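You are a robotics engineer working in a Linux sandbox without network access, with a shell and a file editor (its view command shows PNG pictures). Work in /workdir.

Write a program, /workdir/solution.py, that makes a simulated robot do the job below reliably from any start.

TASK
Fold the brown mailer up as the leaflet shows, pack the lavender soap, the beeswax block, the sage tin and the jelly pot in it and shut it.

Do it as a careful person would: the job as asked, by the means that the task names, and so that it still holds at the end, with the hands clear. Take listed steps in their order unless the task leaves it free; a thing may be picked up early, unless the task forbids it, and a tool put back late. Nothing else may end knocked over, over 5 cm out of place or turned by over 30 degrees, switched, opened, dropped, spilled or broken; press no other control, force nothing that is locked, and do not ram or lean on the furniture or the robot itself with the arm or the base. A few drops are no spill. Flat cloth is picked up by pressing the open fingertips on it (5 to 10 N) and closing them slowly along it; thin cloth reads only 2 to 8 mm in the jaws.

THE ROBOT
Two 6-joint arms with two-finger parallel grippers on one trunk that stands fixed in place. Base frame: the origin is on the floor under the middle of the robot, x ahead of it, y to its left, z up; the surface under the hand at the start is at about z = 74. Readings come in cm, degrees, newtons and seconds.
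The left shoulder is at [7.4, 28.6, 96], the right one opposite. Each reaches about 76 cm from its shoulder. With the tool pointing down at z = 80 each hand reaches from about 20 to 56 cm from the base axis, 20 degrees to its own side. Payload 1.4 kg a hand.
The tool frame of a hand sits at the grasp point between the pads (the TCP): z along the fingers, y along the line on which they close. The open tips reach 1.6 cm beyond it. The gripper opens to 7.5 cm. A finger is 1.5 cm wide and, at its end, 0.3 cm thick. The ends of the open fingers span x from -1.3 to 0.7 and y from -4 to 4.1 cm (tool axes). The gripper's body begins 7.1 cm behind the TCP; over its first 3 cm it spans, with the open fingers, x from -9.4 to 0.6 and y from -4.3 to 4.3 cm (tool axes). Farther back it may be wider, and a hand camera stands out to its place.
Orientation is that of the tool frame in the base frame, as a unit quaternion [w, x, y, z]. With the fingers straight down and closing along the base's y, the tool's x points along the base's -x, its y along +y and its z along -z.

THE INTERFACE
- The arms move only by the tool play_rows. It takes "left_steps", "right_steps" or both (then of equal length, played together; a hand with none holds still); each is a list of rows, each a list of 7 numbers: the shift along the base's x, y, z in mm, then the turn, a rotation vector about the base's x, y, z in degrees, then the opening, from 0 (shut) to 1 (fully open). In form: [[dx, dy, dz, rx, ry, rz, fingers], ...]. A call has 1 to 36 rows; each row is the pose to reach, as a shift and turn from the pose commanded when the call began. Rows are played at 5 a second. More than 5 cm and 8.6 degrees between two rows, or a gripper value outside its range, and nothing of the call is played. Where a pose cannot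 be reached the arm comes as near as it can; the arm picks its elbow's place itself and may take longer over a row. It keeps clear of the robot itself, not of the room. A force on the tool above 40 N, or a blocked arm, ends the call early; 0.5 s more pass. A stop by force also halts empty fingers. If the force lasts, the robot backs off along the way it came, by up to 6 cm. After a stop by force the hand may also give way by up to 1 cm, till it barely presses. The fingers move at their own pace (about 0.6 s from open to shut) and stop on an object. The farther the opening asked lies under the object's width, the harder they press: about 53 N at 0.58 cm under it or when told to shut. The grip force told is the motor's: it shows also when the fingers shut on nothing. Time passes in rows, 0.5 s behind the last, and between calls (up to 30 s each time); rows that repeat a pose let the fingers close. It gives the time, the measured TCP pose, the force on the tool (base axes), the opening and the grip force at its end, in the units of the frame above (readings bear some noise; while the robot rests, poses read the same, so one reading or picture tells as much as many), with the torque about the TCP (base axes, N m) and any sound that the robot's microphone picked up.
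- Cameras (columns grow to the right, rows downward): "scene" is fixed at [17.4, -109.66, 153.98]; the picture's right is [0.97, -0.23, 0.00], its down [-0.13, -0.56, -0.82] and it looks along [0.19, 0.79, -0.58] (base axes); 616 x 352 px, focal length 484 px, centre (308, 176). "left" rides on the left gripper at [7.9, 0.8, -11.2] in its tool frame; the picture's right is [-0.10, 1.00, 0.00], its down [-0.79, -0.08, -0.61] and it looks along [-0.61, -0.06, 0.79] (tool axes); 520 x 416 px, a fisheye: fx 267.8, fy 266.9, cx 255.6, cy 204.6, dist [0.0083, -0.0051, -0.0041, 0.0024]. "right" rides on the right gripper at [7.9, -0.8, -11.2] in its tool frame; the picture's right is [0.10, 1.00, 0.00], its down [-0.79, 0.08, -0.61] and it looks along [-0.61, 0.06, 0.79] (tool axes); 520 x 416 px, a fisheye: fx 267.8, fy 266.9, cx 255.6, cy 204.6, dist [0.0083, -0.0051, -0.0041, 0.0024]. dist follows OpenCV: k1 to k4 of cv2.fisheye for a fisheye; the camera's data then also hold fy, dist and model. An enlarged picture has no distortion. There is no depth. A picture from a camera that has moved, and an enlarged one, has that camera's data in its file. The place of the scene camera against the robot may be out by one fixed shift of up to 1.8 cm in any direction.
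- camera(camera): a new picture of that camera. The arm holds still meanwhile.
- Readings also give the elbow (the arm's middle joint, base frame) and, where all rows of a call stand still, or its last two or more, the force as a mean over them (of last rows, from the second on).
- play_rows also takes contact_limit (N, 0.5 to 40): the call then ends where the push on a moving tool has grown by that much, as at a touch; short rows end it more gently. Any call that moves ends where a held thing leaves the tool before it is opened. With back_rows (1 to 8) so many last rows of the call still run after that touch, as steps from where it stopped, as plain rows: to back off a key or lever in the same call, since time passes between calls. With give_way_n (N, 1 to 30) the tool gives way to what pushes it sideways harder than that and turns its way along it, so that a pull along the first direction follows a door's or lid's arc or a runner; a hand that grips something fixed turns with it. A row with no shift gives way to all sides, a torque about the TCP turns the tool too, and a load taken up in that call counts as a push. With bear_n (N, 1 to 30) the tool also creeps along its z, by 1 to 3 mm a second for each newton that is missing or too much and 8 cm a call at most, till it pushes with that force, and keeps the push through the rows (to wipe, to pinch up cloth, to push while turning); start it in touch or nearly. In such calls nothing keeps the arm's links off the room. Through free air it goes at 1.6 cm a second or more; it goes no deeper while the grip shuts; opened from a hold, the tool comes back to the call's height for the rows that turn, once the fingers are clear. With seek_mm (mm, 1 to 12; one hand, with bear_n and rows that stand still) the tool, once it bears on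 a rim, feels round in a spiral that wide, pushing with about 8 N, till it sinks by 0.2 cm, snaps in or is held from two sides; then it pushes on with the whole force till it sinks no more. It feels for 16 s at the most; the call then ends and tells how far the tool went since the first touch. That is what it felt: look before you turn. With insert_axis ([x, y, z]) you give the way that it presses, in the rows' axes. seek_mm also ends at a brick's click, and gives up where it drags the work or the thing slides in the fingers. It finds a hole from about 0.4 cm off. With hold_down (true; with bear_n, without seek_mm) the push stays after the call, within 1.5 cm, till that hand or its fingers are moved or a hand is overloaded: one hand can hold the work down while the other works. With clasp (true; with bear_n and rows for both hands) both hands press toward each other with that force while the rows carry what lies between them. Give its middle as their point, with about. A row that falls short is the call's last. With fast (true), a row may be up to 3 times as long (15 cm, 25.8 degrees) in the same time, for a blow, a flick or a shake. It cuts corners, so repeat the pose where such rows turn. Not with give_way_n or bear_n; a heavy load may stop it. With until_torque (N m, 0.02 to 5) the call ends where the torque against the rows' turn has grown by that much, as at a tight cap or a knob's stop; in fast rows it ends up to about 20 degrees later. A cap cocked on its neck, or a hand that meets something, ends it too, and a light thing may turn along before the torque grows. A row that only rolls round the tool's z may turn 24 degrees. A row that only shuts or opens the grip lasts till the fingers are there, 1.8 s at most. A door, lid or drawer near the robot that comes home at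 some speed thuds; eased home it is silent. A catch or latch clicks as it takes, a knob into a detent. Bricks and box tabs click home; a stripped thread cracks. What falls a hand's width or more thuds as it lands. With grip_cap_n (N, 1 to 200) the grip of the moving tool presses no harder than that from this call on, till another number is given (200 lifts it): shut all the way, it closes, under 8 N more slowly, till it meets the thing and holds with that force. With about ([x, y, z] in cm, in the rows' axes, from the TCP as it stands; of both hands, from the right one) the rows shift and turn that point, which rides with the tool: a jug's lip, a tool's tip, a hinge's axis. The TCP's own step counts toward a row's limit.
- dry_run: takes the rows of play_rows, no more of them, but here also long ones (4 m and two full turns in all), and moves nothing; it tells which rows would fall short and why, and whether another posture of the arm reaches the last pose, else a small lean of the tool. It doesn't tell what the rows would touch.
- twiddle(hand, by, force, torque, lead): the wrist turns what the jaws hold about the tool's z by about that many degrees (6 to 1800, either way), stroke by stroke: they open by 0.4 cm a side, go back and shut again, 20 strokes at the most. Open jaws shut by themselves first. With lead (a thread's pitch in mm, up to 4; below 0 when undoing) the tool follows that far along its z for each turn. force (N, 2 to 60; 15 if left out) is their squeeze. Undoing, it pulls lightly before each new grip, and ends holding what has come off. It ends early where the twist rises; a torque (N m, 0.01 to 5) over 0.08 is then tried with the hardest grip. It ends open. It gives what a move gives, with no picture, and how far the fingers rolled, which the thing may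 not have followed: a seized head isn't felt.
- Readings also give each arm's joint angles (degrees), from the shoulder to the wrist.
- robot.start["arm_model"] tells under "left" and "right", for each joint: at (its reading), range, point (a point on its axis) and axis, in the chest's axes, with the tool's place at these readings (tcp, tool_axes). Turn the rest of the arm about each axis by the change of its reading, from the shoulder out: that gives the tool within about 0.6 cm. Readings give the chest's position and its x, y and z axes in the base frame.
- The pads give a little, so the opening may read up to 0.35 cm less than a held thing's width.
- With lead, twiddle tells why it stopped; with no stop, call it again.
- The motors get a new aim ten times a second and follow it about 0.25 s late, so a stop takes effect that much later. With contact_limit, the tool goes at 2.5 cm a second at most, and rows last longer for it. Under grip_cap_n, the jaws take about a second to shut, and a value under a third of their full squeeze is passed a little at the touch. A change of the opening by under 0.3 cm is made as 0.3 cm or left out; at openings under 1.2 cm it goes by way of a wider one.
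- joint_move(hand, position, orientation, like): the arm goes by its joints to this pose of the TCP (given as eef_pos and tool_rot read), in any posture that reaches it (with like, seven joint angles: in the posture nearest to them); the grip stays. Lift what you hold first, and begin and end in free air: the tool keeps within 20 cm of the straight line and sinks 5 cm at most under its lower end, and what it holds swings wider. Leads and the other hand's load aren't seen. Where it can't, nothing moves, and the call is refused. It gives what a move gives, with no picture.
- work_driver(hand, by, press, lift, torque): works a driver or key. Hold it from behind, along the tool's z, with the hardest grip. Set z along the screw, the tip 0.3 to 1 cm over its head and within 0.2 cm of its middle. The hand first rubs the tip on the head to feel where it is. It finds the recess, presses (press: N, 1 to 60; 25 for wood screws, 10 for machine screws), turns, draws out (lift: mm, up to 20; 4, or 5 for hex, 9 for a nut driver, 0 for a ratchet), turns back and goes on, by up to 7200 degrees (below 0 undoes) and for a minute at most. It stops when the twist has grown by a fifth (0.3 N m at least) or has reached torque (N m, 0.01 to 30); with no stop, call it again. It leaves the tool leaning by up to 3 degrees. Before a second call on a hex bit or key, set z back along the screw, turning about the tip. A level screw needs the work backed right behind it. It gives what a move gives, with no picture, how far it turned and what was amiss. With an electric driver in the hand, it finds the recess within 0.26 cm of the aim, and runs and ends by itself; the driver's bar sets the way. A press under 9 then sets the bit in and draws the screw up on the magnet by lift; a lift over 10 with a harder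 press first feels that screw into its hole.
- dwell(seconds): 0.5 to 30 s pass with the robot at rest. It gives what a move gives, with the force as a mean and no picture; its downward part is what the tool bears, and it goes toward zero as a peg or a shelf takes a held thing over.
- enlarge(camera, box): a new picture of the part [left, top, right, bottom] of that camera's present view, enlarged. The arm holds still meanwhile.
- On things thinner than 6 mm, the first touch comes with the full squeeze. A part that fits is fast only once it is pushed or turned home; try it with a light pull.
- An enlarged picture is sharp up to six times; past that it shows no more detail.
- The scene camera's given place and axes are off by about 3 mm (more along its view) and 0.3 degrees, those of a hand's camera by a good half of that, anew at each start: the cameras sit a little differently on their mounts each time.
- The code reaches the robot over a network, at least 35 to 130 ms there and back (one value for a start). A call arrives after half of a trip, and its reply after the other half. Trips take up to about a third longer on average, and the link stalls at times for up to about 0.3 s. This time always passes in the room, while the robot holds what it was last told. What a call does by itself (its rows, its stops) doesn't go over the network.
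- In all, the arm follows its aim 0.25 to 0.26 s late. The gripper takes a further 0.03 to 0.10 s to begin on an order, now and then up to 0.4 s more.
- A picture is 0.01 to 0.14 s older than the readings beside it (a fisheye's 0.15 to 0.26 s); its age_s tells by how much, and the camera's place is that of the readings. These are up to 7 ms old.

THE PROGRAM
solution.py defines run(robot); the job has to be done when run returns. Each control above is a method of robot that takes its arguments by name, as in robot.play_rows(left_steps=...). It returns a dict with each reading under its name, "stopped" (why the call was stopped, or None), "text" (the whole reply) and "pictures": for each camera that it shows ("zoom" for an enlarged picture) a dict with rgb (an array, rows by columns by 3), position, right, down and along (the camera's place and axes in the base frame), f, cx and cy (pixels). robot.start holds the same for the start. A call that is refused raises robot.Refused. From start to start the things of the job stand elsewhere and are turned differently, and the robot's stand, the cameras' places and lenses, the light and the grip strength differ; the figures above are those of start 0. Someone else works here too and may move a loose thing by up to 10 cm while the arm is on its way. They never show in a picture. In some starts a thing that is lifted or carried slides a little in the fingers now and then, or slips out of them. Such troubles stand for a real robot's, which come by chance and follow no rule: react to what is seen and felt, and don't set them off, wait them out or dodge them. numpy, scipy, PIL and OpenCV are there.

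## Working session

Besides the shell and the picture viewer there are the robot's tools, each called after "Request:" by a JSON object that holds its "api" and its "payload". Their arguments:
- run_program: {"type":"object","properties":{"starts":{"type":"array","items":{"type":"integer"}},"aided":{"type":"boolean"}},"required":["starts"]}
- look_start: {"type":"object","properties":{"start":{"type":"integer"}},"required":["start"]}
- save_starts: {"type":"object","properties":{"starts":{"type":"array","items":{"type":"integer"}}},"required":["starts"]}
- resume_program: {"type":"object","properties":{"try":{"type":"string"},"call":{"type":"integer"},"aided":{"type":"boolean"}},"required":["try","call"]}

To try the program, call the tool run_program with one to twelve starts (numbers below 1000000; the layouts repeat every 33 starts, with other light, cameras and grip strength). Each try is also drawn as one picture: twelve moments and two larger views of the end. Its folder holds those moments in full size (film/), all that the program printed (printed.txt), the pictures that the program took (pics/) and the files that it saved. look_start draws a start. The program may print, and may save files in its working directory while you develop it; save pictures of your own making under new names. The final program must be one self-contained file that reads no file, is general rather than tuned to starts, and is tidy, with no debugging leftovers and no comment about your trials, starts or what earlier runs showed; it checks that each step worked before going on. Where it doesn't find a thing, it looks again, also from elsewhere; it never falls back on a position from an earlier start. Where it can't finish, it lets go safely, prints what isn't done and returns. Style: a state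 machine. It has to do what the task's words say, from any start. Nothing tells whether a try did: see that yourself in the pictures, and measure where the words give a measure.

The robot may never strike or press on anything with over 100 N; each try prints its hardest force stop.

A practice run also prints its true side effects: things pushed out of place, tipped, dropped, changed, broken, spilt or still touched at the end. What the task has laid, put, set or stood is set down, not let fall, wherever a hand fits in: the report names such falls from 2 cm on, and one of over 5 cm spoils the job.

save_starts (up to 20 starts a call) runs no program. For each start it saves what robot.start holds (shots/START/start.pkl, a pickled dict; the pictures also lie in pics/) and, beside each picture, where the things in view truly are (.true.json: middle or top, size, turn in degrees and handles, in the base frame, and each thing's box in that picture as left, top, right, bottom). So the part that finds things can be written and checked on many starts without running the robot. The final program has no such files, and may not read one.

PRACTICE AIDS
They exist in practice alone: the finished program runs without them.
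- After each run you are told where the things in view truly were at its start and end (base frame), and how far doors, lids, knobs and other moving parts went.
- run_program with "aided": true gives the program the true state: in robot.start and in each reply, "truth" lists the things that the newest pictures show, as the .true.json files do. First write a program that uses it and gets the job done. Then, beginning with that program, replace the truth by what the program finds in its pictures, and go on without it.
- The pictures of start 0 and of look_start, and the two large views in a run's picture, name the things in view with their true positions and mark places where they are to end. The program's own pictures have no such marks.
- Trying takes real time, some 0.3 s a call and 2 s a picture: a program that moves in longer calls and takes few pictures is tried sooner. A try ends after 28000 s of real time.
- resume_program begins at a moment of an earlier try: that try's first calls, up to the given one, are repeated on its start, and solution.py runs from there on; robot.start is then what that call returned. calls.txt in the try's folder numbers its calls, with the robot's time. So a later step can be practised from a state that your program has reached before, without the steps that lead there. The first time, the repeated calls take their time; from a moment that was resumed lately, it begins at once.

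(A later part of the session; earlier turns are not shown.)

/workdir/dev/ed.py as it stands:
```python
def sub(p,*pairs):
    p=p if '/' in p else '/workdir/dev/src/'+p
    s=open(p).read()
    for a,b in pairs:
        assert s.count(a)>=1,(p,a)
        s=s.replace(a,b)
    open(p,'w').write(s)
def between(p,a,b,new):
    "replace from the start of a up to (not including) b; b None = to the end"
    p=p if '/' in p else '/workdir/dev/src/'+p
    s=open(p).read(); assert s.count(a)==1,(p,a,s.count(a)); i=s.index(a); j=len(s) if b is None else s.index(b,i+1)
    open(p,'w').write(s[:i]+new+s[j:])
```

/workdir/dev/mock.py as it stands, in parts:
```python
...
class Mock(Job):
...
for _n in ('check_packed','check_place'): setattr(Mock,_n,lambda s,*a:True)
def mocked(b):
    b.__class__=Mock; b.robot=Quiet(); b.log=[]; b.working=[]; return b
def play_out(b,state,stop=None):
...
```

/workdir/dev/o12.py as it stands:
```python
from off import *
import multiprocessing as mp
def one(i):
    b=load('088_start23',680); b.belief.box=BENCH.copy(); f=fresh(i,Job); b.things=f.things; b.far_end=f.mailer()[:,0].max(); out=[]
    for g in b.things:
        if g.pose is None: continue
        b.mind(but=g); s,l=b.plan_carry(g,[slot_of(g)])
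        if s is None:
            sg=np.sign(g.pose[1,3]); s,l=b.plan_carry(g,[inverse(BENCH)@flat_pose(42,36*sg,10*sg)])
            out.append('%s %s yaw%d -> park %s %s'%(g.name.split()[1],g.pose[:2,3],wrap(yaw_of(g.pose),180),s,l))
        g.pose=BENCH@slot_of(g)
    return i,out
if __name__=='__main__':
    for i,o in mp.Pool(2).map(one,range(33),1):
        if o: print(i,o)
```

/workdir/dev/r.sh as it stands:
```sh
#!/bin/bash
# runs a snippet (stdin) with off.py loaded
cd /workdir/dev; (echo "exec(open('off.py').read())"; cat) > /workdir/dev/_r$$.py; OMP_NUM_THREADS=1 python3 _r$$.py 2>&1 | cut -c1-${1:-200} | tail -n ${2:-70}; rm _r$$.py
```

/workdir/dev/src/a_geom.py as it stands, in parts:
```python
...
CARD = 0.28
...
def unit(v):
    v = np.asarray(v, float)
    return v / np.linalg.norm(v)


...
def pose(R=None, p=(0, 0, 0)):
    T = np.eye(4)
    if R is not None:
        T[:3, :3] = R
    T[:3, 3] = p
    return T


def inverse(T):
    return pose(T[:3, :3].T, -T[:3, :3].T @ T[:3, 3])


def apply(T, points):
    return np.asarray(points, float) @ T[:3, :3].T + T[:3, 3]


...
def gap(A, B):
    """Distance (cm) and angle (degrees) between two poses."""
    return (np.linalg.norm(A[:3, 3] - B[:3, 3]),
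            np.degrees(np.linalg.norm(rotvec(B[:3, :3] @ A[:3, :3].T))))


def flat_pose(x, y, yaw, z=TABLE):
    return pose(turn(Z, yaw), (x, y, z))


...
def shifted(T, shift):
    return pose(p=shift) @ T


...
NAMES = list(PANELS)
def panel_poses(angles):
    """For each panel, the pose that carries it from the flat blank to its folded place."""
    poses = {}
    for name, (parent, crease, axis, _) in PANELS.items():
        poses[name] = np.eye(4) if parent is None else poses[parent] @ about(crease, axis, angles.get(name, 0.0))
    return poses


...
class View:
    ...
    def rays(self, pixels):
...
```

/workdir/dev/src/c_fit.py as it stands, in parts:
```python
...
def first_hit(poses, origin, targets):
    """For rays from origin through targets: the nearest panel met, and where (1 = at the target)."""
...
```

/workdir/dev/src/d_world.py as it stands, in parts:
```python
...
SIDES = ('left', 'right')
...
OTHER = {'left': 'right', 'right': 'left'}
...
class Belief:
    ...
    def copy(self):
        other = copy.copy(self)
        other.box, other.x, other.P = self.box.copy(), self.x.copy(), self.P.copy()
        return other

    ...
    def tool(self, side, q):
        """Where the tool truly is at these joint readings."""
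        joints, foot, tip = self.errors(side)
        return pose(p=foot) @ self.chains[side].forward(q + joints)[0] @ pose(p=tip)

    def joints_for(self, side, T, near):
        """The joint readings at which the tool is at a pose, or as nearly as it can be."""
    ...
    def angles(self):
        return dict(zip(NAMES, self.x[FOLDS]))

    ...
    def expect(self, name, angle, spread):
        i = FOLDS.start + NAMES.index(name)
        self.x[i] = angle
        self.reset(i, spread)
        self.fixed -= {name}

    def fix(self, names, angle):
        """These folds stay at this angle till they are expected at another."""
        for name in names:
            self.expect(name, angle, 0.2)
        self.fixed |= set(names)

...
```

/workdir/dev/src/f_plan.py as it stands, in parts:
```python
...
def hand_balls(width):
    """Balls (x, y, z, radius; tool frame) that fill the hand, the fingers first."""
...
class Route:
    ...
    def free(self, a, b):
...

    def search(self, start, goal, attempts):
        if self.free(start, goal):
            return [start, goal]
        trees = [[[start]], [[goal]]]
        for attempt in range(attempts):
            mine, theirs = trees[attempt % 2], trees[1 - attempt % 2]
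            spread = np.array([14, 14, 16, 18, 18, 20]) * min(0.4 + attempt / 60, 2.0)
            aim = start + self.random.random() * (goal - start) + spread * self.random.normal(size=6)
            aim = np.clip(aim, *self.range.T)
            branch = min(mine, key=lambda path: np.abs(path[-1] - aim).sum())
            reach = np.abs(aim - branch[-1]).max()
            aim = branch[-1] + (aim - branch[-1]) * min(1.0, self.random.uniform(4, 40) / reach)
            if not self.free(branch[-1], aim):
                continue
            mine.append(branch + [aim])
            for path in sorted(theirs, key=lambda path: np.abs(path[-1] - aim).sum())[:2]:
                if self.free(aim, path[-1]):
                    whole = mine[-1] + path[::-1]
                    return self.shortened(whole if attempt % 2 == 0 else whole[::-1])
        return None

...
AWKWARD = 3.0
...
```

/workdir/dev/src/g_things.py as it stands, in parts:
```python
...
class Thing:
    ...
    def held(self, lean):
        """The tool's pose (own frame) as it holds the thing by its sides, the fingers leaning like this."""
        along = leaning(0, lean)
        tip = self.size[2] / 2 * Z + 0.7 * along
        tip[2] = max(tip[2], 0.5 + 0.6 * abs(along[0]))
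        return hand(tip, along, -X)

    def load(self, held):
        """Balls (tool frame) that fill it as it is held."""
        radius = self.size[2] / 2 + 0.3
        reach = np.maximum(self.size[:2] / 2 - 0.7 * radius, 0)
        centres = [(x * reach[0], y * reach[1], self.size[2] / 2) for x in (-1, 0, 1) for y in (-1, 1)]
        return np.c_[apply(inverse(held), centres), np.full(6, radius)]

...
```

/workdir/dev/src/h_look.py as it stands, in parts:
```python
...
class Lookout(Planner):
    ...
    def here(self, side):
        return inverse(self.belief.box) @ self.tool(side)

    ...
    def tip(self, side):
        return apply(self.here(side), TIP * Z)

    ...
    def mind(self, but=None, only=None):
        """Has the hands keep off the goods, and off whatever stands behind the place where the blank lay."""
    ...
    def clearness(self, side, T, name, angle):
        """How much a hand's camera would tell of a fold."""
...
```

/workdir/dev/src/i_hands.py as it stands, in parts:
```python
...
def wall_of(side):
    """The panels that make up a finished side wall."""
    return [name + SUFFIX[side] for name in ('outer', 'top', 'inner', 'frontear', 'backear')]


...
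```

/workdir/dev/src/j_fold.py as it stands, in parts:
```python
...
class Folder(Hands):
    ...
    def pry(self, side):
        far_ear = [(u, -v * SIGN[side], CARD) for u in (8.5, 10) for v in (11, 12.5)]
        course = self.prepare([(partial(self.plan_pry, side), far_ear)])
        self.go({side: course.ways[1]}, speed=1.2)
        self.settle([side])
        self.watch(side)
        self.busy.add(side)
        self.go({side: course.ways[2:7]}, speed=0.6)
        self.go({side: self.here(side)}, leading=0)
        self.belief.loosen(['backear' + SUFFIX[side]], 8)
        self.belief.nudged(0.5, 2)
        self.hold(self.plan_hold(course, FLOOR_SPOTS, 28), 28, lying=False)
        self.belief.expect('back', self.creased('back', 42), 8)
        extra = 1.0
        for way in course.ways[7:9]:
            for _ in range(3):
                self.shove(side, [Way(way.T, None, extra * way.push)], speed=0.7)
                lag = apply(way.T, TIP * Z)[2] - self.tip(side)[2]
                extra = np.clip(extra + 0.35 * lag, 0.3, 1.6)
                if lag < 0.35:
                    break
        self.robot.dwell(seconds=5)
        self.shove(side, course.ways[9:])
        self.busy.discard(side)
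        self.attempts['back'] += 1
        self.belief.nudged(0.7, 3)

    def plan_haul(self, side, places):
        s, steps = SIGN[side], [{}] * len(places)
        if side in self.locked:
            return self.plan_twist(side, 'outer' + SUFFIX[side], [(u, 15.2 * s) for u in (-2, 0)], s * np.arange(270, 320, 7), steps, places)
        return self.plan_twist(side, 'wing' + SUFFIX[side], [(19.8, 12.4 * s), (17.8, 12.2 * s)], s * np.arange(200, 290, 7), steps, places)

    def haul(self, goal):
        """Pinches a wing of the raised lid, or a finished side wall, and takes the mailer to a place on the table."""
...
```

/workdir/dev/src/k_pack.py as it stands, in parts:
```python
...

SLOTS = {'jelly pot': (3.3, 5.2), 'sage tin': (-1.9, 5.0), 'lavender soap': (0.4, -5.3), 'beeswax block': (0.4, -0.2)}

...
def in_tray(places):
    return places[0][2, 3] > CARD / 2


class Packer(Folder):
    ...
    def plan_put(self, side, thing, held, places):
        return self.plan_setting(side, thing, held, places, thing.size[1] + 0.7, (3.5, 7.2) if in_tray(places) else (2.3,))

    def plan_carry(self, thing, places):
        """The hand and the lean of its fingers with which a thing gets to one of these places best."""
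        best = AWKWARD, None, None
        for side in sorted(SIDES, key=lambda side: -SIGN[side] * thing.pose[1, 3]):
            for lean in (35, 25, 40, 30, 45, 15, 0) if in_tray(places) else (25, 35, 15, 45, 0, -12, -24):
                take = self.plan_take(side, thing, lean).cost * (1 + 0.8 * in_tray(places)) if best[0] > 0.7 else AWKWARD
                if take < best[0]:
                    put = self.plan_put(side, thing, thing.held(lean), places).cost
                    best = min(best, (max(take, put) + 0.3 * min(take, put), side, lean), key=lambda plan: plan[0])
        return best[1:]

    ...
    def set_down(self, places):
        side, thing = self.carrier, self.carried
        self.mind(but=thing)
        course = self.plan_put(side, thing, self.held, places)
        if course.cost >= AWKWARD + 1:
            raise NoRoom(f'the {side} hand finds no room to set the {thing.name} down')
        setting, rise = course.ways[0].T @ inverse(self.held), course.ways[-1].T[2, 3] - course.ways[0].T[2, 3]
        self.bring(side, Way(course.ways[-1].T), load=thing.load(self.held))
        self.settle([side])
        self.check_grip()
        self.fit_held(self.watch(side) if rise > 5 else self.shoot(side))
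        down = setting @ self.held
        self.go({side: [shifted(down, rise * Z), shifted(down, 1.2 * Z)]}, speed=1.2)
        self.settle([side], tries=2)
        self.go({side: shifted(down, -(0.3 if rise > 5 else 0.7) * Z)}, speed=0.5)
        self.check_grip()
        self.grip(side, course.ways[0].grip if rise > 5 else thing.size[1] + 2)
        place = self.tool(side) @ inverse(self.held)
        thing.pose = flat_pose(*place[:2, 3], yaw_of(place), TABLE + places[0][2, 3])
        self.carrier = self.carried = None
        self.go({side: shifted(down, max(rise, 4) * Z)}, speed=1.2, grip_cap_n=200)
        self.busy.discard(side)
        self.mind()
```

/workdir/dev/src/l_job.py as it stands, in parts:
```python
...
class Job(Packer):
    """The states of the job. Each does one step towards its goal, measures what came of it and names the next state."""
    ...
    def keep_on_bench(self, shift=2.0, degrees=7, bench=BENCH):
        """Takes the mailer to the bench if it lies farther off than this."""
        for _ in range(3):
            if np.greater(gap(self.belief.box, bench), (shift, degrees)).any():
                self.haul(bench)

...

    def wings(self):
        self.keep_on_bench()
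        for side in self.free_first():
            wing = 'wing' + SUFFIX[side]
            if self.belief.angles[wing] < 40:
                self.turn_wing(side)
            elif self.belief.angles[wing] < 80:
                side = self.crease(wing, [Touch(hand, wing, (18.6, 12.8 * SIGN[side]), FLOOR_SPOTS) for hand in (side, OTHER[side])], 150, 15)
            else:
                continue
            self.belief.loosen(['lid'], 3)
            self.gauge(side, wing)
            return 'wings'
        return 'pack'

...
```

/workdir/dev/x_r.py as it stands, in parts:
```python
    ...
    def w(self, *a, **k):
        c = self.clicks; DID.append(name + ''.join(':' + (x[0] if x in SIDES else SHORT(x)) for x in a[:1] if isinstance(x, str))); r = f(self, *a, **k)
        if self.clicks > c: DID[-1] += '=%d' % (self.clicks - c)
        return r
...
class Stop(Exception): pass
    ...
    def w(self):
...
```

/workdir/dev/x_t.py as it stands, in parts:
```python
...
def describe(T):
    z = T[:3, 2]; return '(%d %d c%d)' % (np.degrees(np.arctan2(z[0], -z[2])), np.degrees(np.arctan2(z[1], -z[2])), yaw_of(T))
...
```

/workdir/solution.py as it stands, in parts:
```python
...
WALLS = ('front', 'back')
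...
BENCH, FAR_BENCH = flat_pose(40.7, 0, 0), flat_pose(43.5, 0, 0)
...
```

```bash
cd /workdir/dev; python3 - <<'E'
from ed import *
sub('f_plan.py',("""        trees = [[[start]], [[goal]]]
""","""        trees = [self.exits(start), self.exits(goal)]
"""),
("""    def search(self""","""    def exits(self, end):
        \"\"\"Short paths from a posture: none, and those on which the tool rises or draws back.\"\"\"
        T, paths = self.belief.tool(self.side, end), [[end]]
        for way in (Z, -T[:3, 2], unit(Z - 0.4 * X)):
            path = [end]
            for distance in (3, 6, 10):
                q = self.belief.joints_for(self.side, shifted(T, distance * way), path[-1])
                if not self.free(path[-1], q):
                    break
                path = path + [q]
                paths.append(path)
        return paths

    def search(self"""))
E
cat > o13.py <<'E'
from mock import *
def one(k):
    b=mocked(load('088_start23',680)); b.belief.box=BENCH.copy(); free(b); b.far_end=62; b.mind()
    for n,a in dict(lid=9,wingL=97,wingR=97).items(): b.belief.expect(n,a,1)
    b.belief.fix(wall_of('left')+wall_of('right')+list(WALLS),90)
    g=b.things[k]; side='right' if k in (0,2) else 'left'; out=[g.name]
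    LE=(35,25,40,30,45,15,0)
    for u in ((-2,0.5,3) if g.round else (-0.8,0.4,1.6)):
        row=[]
        for v in (-5.3,-3,0,3,5.3):
            c=np.array([b.plan_put(side,g,g.held(l),[flat_pose(u,v,0,CARD)]).cost for l in LE]); row.append('%4.1f/%2d(%d)'%(min(c.min(),99),LE[c.argmin()],(c<2).sum()))
        out.append('%4.1f '%u+' '.join(row))
    return '\n'.join(out)
if __name__=='__main__':
    for r in mp.Pool(2).map(one,range(4),1): print(r)
E
time python3 o13.py
```

```text
jelly pot
-2.0  1.1/30(3)  0.6/30(5)  0.5/30(5)  0.6/30(5)  1.1/30(2)
 0.5  1.4/45(1)  0.6/45(5)  0.4/45(6)  0.6/45(3)  1.4/45(1)
 3.0  1.7/ 0(1)  1.7/ 0(2)  2.2/15(0)  2.7/45(0)  6.5/35(0)
sage tin
-2.0  1.6/35(2)  1.1/30(4)  0.7/40(3)  1.1/30(3)  1.6/30(1)
 0.5  2.0/45(1)  1.2/45(3)  0.6/35(3)  1.2/45(3)  2.0/45(1)
 3.0 10.5/35(0)  2.6/45(0)  2.6/40(0)  2.9/45(0)  3.5/ 0(0)
lavender soap
-0.8  1.4/35(1)  1.1/35(5)  0.7/30(5)  1.1/35(5)  1.3/35(1)
 0.4  2.3/45(0)  1.2/45(3)  0.5/35(3)  1.2/45(3)  2.3/45(0)
 1.6  6.0/45(0)  1.2/40(1)  1.0/40(1)  1.3/40(1)  6.2/45(0)
beeswax block
-0.8  1.4/35(1)  1.0/35(5)  0.7/30(5)  1.0/35(5)  1.4/35(1)
 0.4  2.7/40(0)  1.2/45(3)  0.5/35(3)  1.2/45(3)  2.8/40(0)
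 1.6  5.1/45(0)  1.2/40(1)  1.0/40(1)  1.3/40(1)  5.5/45(0)
real	0m7.584s
user	0m13.049s
sys	0m0.172s
```

```bash
cd /workdir/dev; python3 - <<'E'
from ed import *
sub('k_pack.py',("{'jelly pot': (3.3, 5.2), 'sage tin': (-1.9, 5.0), 'lavender soap': (0.4, -5.3), 'beeswax block': (0.4, -0.2)}","{'jelly pot': (3.1, -5.1), 'sage tin': (-2.1, -4.9), 'lavender soap': (-0.6, 5.2), 'beeswax block': (0, 0.2)}"),
("put = self.plan_put(side, thing, thing.held(lean), places).cost\n","put = self.plan_put(side, thing, thing.held(lean), places).cost / weight\n"),
(".cost * (1 + 0.8 * in_tray(places)) if",".cost * weight if"),
("        best = AWKWARD, None, None\n","        best, weight = (AWKWARD, None, None), 1.7 if in_tray(places) else 1.0\n"),
("course.cost >= AWKWARD + 1:","course.cost >= 2 * AWKWARD:"))
sub('./mock.py',("b.working=[];","b.working=[]; b.overview=[];"),("def mocked(b):","Mock.parking_places=lambda s,g,count=5:[inverse(s.belief.box)@flat_pose(x,42*np.sign(g.pose[1,3]-s.belief.box[1,3]),0) for x in ((36,) if g.round else (47,))]\ndef mocked(b):"))
E
time python3 mock.py 088_start12:463 088_start17:476 088_start3:448 088_start5:439; python3 o12.py
```

```text
088_start12:463 side_ h1.1 l0.1 l0.3 (3s) | wings h0.8 l0.1 (2s) | wings h1.0 l0.2 (4s) | wings h0.5 r0.1 (4s) | wings h1.8 r0.2 (7s) | tuck h0.5 l0.1 (2s) | shut r0.0 l0.1 (2s)
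088_start17:476 side_ h0.6 r0.5 r0.3 (2s) | wings h0.9 r0.1 (3s) | wings h2.8 r0.3 (6s) | wings h0.6 l0.2 (4s) | wings h1.1 l0.2 (6s) | tuck l6.4 !! NoRoom('the left hand finds no room') approach:89<approach:29<haul:133<keep_on_bench:64<tuck:262
088_start3:448 side_ h0.6 l0.5 l0.4 (2s) | wings h0.7 l0.2 (3s) | wings h0.9 l0.2 (5s) | wings h0.5 r0.2 (5s) | wings h2.7 r0.2 (6s) | tuck l7.5 !! NoRoom('the left hand finds no room') approach:89<approach:29<haul:133<keep_on_bench:64<tuck:262
088_start5:439 side_ h0.7 l0.2 l0.4 (1s) | wings h0.6 l0.2 (3s) | wings h0.9 l0.2 (5s) | wings h0.5 r0.1 (4s) | wings h1.6 r0.2 (7s) | tuck h0.5 l0.1 (2s) | shut r0.0 l0.1 (2s)
23 ['soap [ 25.7 -41.4] yaw22 -> park right 0']
real	1m31.260s
user	2m46.783s
sys	0m0.482s
```

```bash
cd /workdir/dev; python3 - <<'E'
from ed import *
sub('j_fold.py',("[(u, 15.2 * s) for u in (-2, 0)]","[(u, 15.2 * s) for u in (-3.6, -2, 0)]"))
sub('l_job.py',("""        for _ in range(3):
            if np.greater(gap(self.belief.box, bench), (shift, degrees)).any():
                self.haul(bench)
""","""        with contextlib.suppress(NoRoom):
            for slack in (1, 1.3, 1.6):
                if np.greater(gap(self.belief.box, bench), (slack * shift, slack * degrees)).any():
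                    self.haul(bench)
"""),
("""    def wings(self):
        self.keep_on_bench()
""","""    def wings(self):
        if max(self.belief.angles['wingL'], self.belief.angles['wingR']) < 40:
            self.keep_on_bench(1.2, 4)
"""))
E
cat >> off.py <<'E'
def render(b,side,angles=None,extra=None,k=1.0):
    v=b.lenses[side]; cam=b.here(side)@b.mounts[side]; poses=panel_poses(angles or b.belief.angles); im=np.full((v.height,v.width,3),230,np.uint8)
    yy,xx=np.mgrid[0:v.height:2,0:v.width:2]; rays=v.rays(np.c_[xx.ravel(),yy.ravel()]); w,d=first_hit(poses,cam[:3,3],apply(cam,rays))
    col=np.array([[60,110,170]])*np.array([.55+.45*abs(poses[n][:3,2]@unit([.3,.5,.8])) for n in NAMES])[:,None]; col[NAMES.index('tuck')]=(60,160,60)
    c=np.where(w[:,None]<0,230,col[w])
    for h in SIDES:
        B=hand_balls(b.arms[h].width)[0]; C=apply(inverse(cam)@b.here(h),B[:,:3])
        for p,r in zip(C,B[:,3]):
            t=rays@p; hit=(p@p-t*t<r*r)&(t<d)&(t>3); c[hit]=50
    return cv2.resize(c.reshape(*yy.shape,3).astype(np.uint8),None,fx=2*k,fy=2*k)
E
./r.sh <<'E'
from mock import *
b=mocked(load('088_start11',716)); ims=[]
st=Job.steer
def steer(s,c,*m):
    st(s,c,*m); o=OTHER[c.side]; print(np.round(m,1),describe(s.here(c.side)),s.tip(c.side),'w%.1f'%s.arms[c.side].width,s.arms[c.side].push,'clear',[round(s.clearness(o,s.here(o),n,s.belief.angles[n]),1) for n in ('lid','tuck')],[round(s.clearness(c.side,s.here(c.side),n,s.belief.angles[n]),1) for n in ('lid','tuck')]); ims.append(np.vstack([render(s,o,k=.6),render(s,c.side,k=.6)]))
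Mock.steer=steer
print(play_out(b,'shut'))
cv2.imwrite('m.png',np.hstack(ims[1::2]))
E
```

```text
[ 5.4 65.2  1.5] (15 -10 c87) [ 3.6  1.5 20.5] w5.4 [-0.3  0.  -1.6] clear [np.float64(62.0), np.float64(22.1)] [np.float64(63.5), np.float64(1.9)]
[11.2 77.4  1.5] (12 -10 c87) [ 2.2  1.5 18.9] w5.6 [-0.3  0.  -3.1] clear [np.float64(68.3), np.float64(15.4)] [np.float64(58.0), np.float64(1.4)]
[16.3 89.6  1.4] (8 -10 c88) [ 1.4  1.5 17.2] w5.7 [ 0.7 -0.  -4.7] clear [np.float64(64.3), np.float64(8.5)] [np.float64(41.1), np.float64(8.4)]
[ 20.8 101.8   1.1] (5 -10 c89) [ 0.9  1.5 15.6] w5.6 [ 1.5 -0.1 -5.3] clear [np.float64(56.2), np.float64(3.7)] [np.float64(45.4), np.float64(14.6)]
[ 25.  114.    0.6] (1 -10 c89) [ 0.6  1.5 14.2] w5.0 [ 2.1 -0.1 -5.6] clear [np.float64(50.6), np.float64(1.6)] [np.float64(37.8), np.float64(11.2)]
[ 29 117   0] (0 -9 c89) [-0.   1.5 13.5] w4.4 [-0.   0.  -5.2] clear [np.float64(52.4), np.float64(1.3)] [np.float64(35.6), np.float64(10.4)]
[ 38 117   0] (4 -10 c89) [-0.9  1.5 12.2] w4.6 [ 0.7 -0.  -5. ] clear [np.float64(51.6), np.float64(2.0)] [np.float64(32.6), np.float64(10.8)]
[ 46 117   0] (12 -10 c87) [-1.7  1.5 11.2] w4.5 [ 1.1 -0.1 -4.6] clear [np.float64(59.8), np.float64(3.2)] [np.float64(32.8), np.float64(10.8)]
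[ 53 117   0] (19 -10 c86) [-2.3  1.5 10.2] w4.3 [ 1.4 -0.1 -4.2] clear [np.float64(48.0), np.float64(3.2)] [np.float64(32.6), np.float64(10.8)]
[ 59 117   0] (25 -11 c85) [-2.7  1.5  9.3] w4.2 [ 1.5 -0.1 -3.9] clear [np.float64(39.3), np.float64(3.4)] [np.float64(32.9), np.float64(10.7)]
[ 65 117   0] (31 -11 c84) [-3.   1.5  8.3] w4.1 [ 1.7 -0.1 -3.6] clear [np.float64(37.7), np.float64(3.9)] [np.float64(28.2), np.float64(10.7)]
[ 71 117   0] (34 -12 c84) [-3.2  1.5  7.8] w4.0 [ 1.8 -0.1 -3.5] clear [np.float64(35.9), np.float64(4.1)] [np.float64(28.7), np.float64(10.3)]
shut r0.0 l0.1 (5s)
```

View /workdir/dev/m.png

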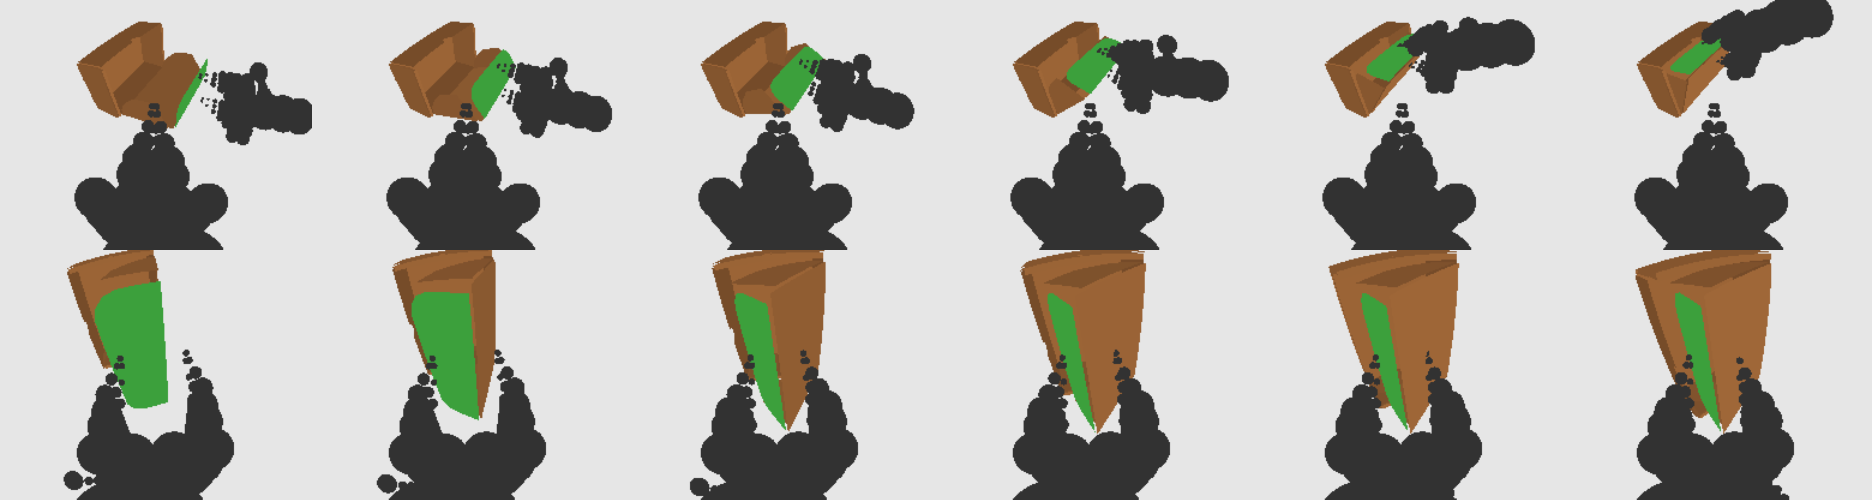

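```bash
cd /workdir/dev; wc -l src/*.py; grep -n "self.shoot" src/*.py | head -40
```

```text
   194 src/a_geom.py
    94 src/b_kin.py
   228 src/c_fit.py
   253 src/d_world.py
   229 src/e_body.py
   341 src/f_plan.py
   139 src/g_things.py
   190 src/h_look.py
   326 src/i_hands.py
   423 src/j_fold.py
   122 src/k_pack.py
   327 src/l_job.py
  2866 total
src/h_look.py:89:        return self.shoot(side)
src/h_look.py:99:        shot = self.shoot(side)
src/j_fold.py:386:        self.digest(self.shoot(OTHER[side]))
src/j_fold.py:387:        self.shoot(side)
src/k_pack.py:50:        found, score = thing.fit(*self.sight(self.shoot(side)), before, shift, 0.5, degrees)
src/k_pack.py:86:        self.fit_held(self.shoot(side))
src/k_pack.py:110:        self.fit_held(self.watch(side) if rise > 5 else self.shoot(side))
```

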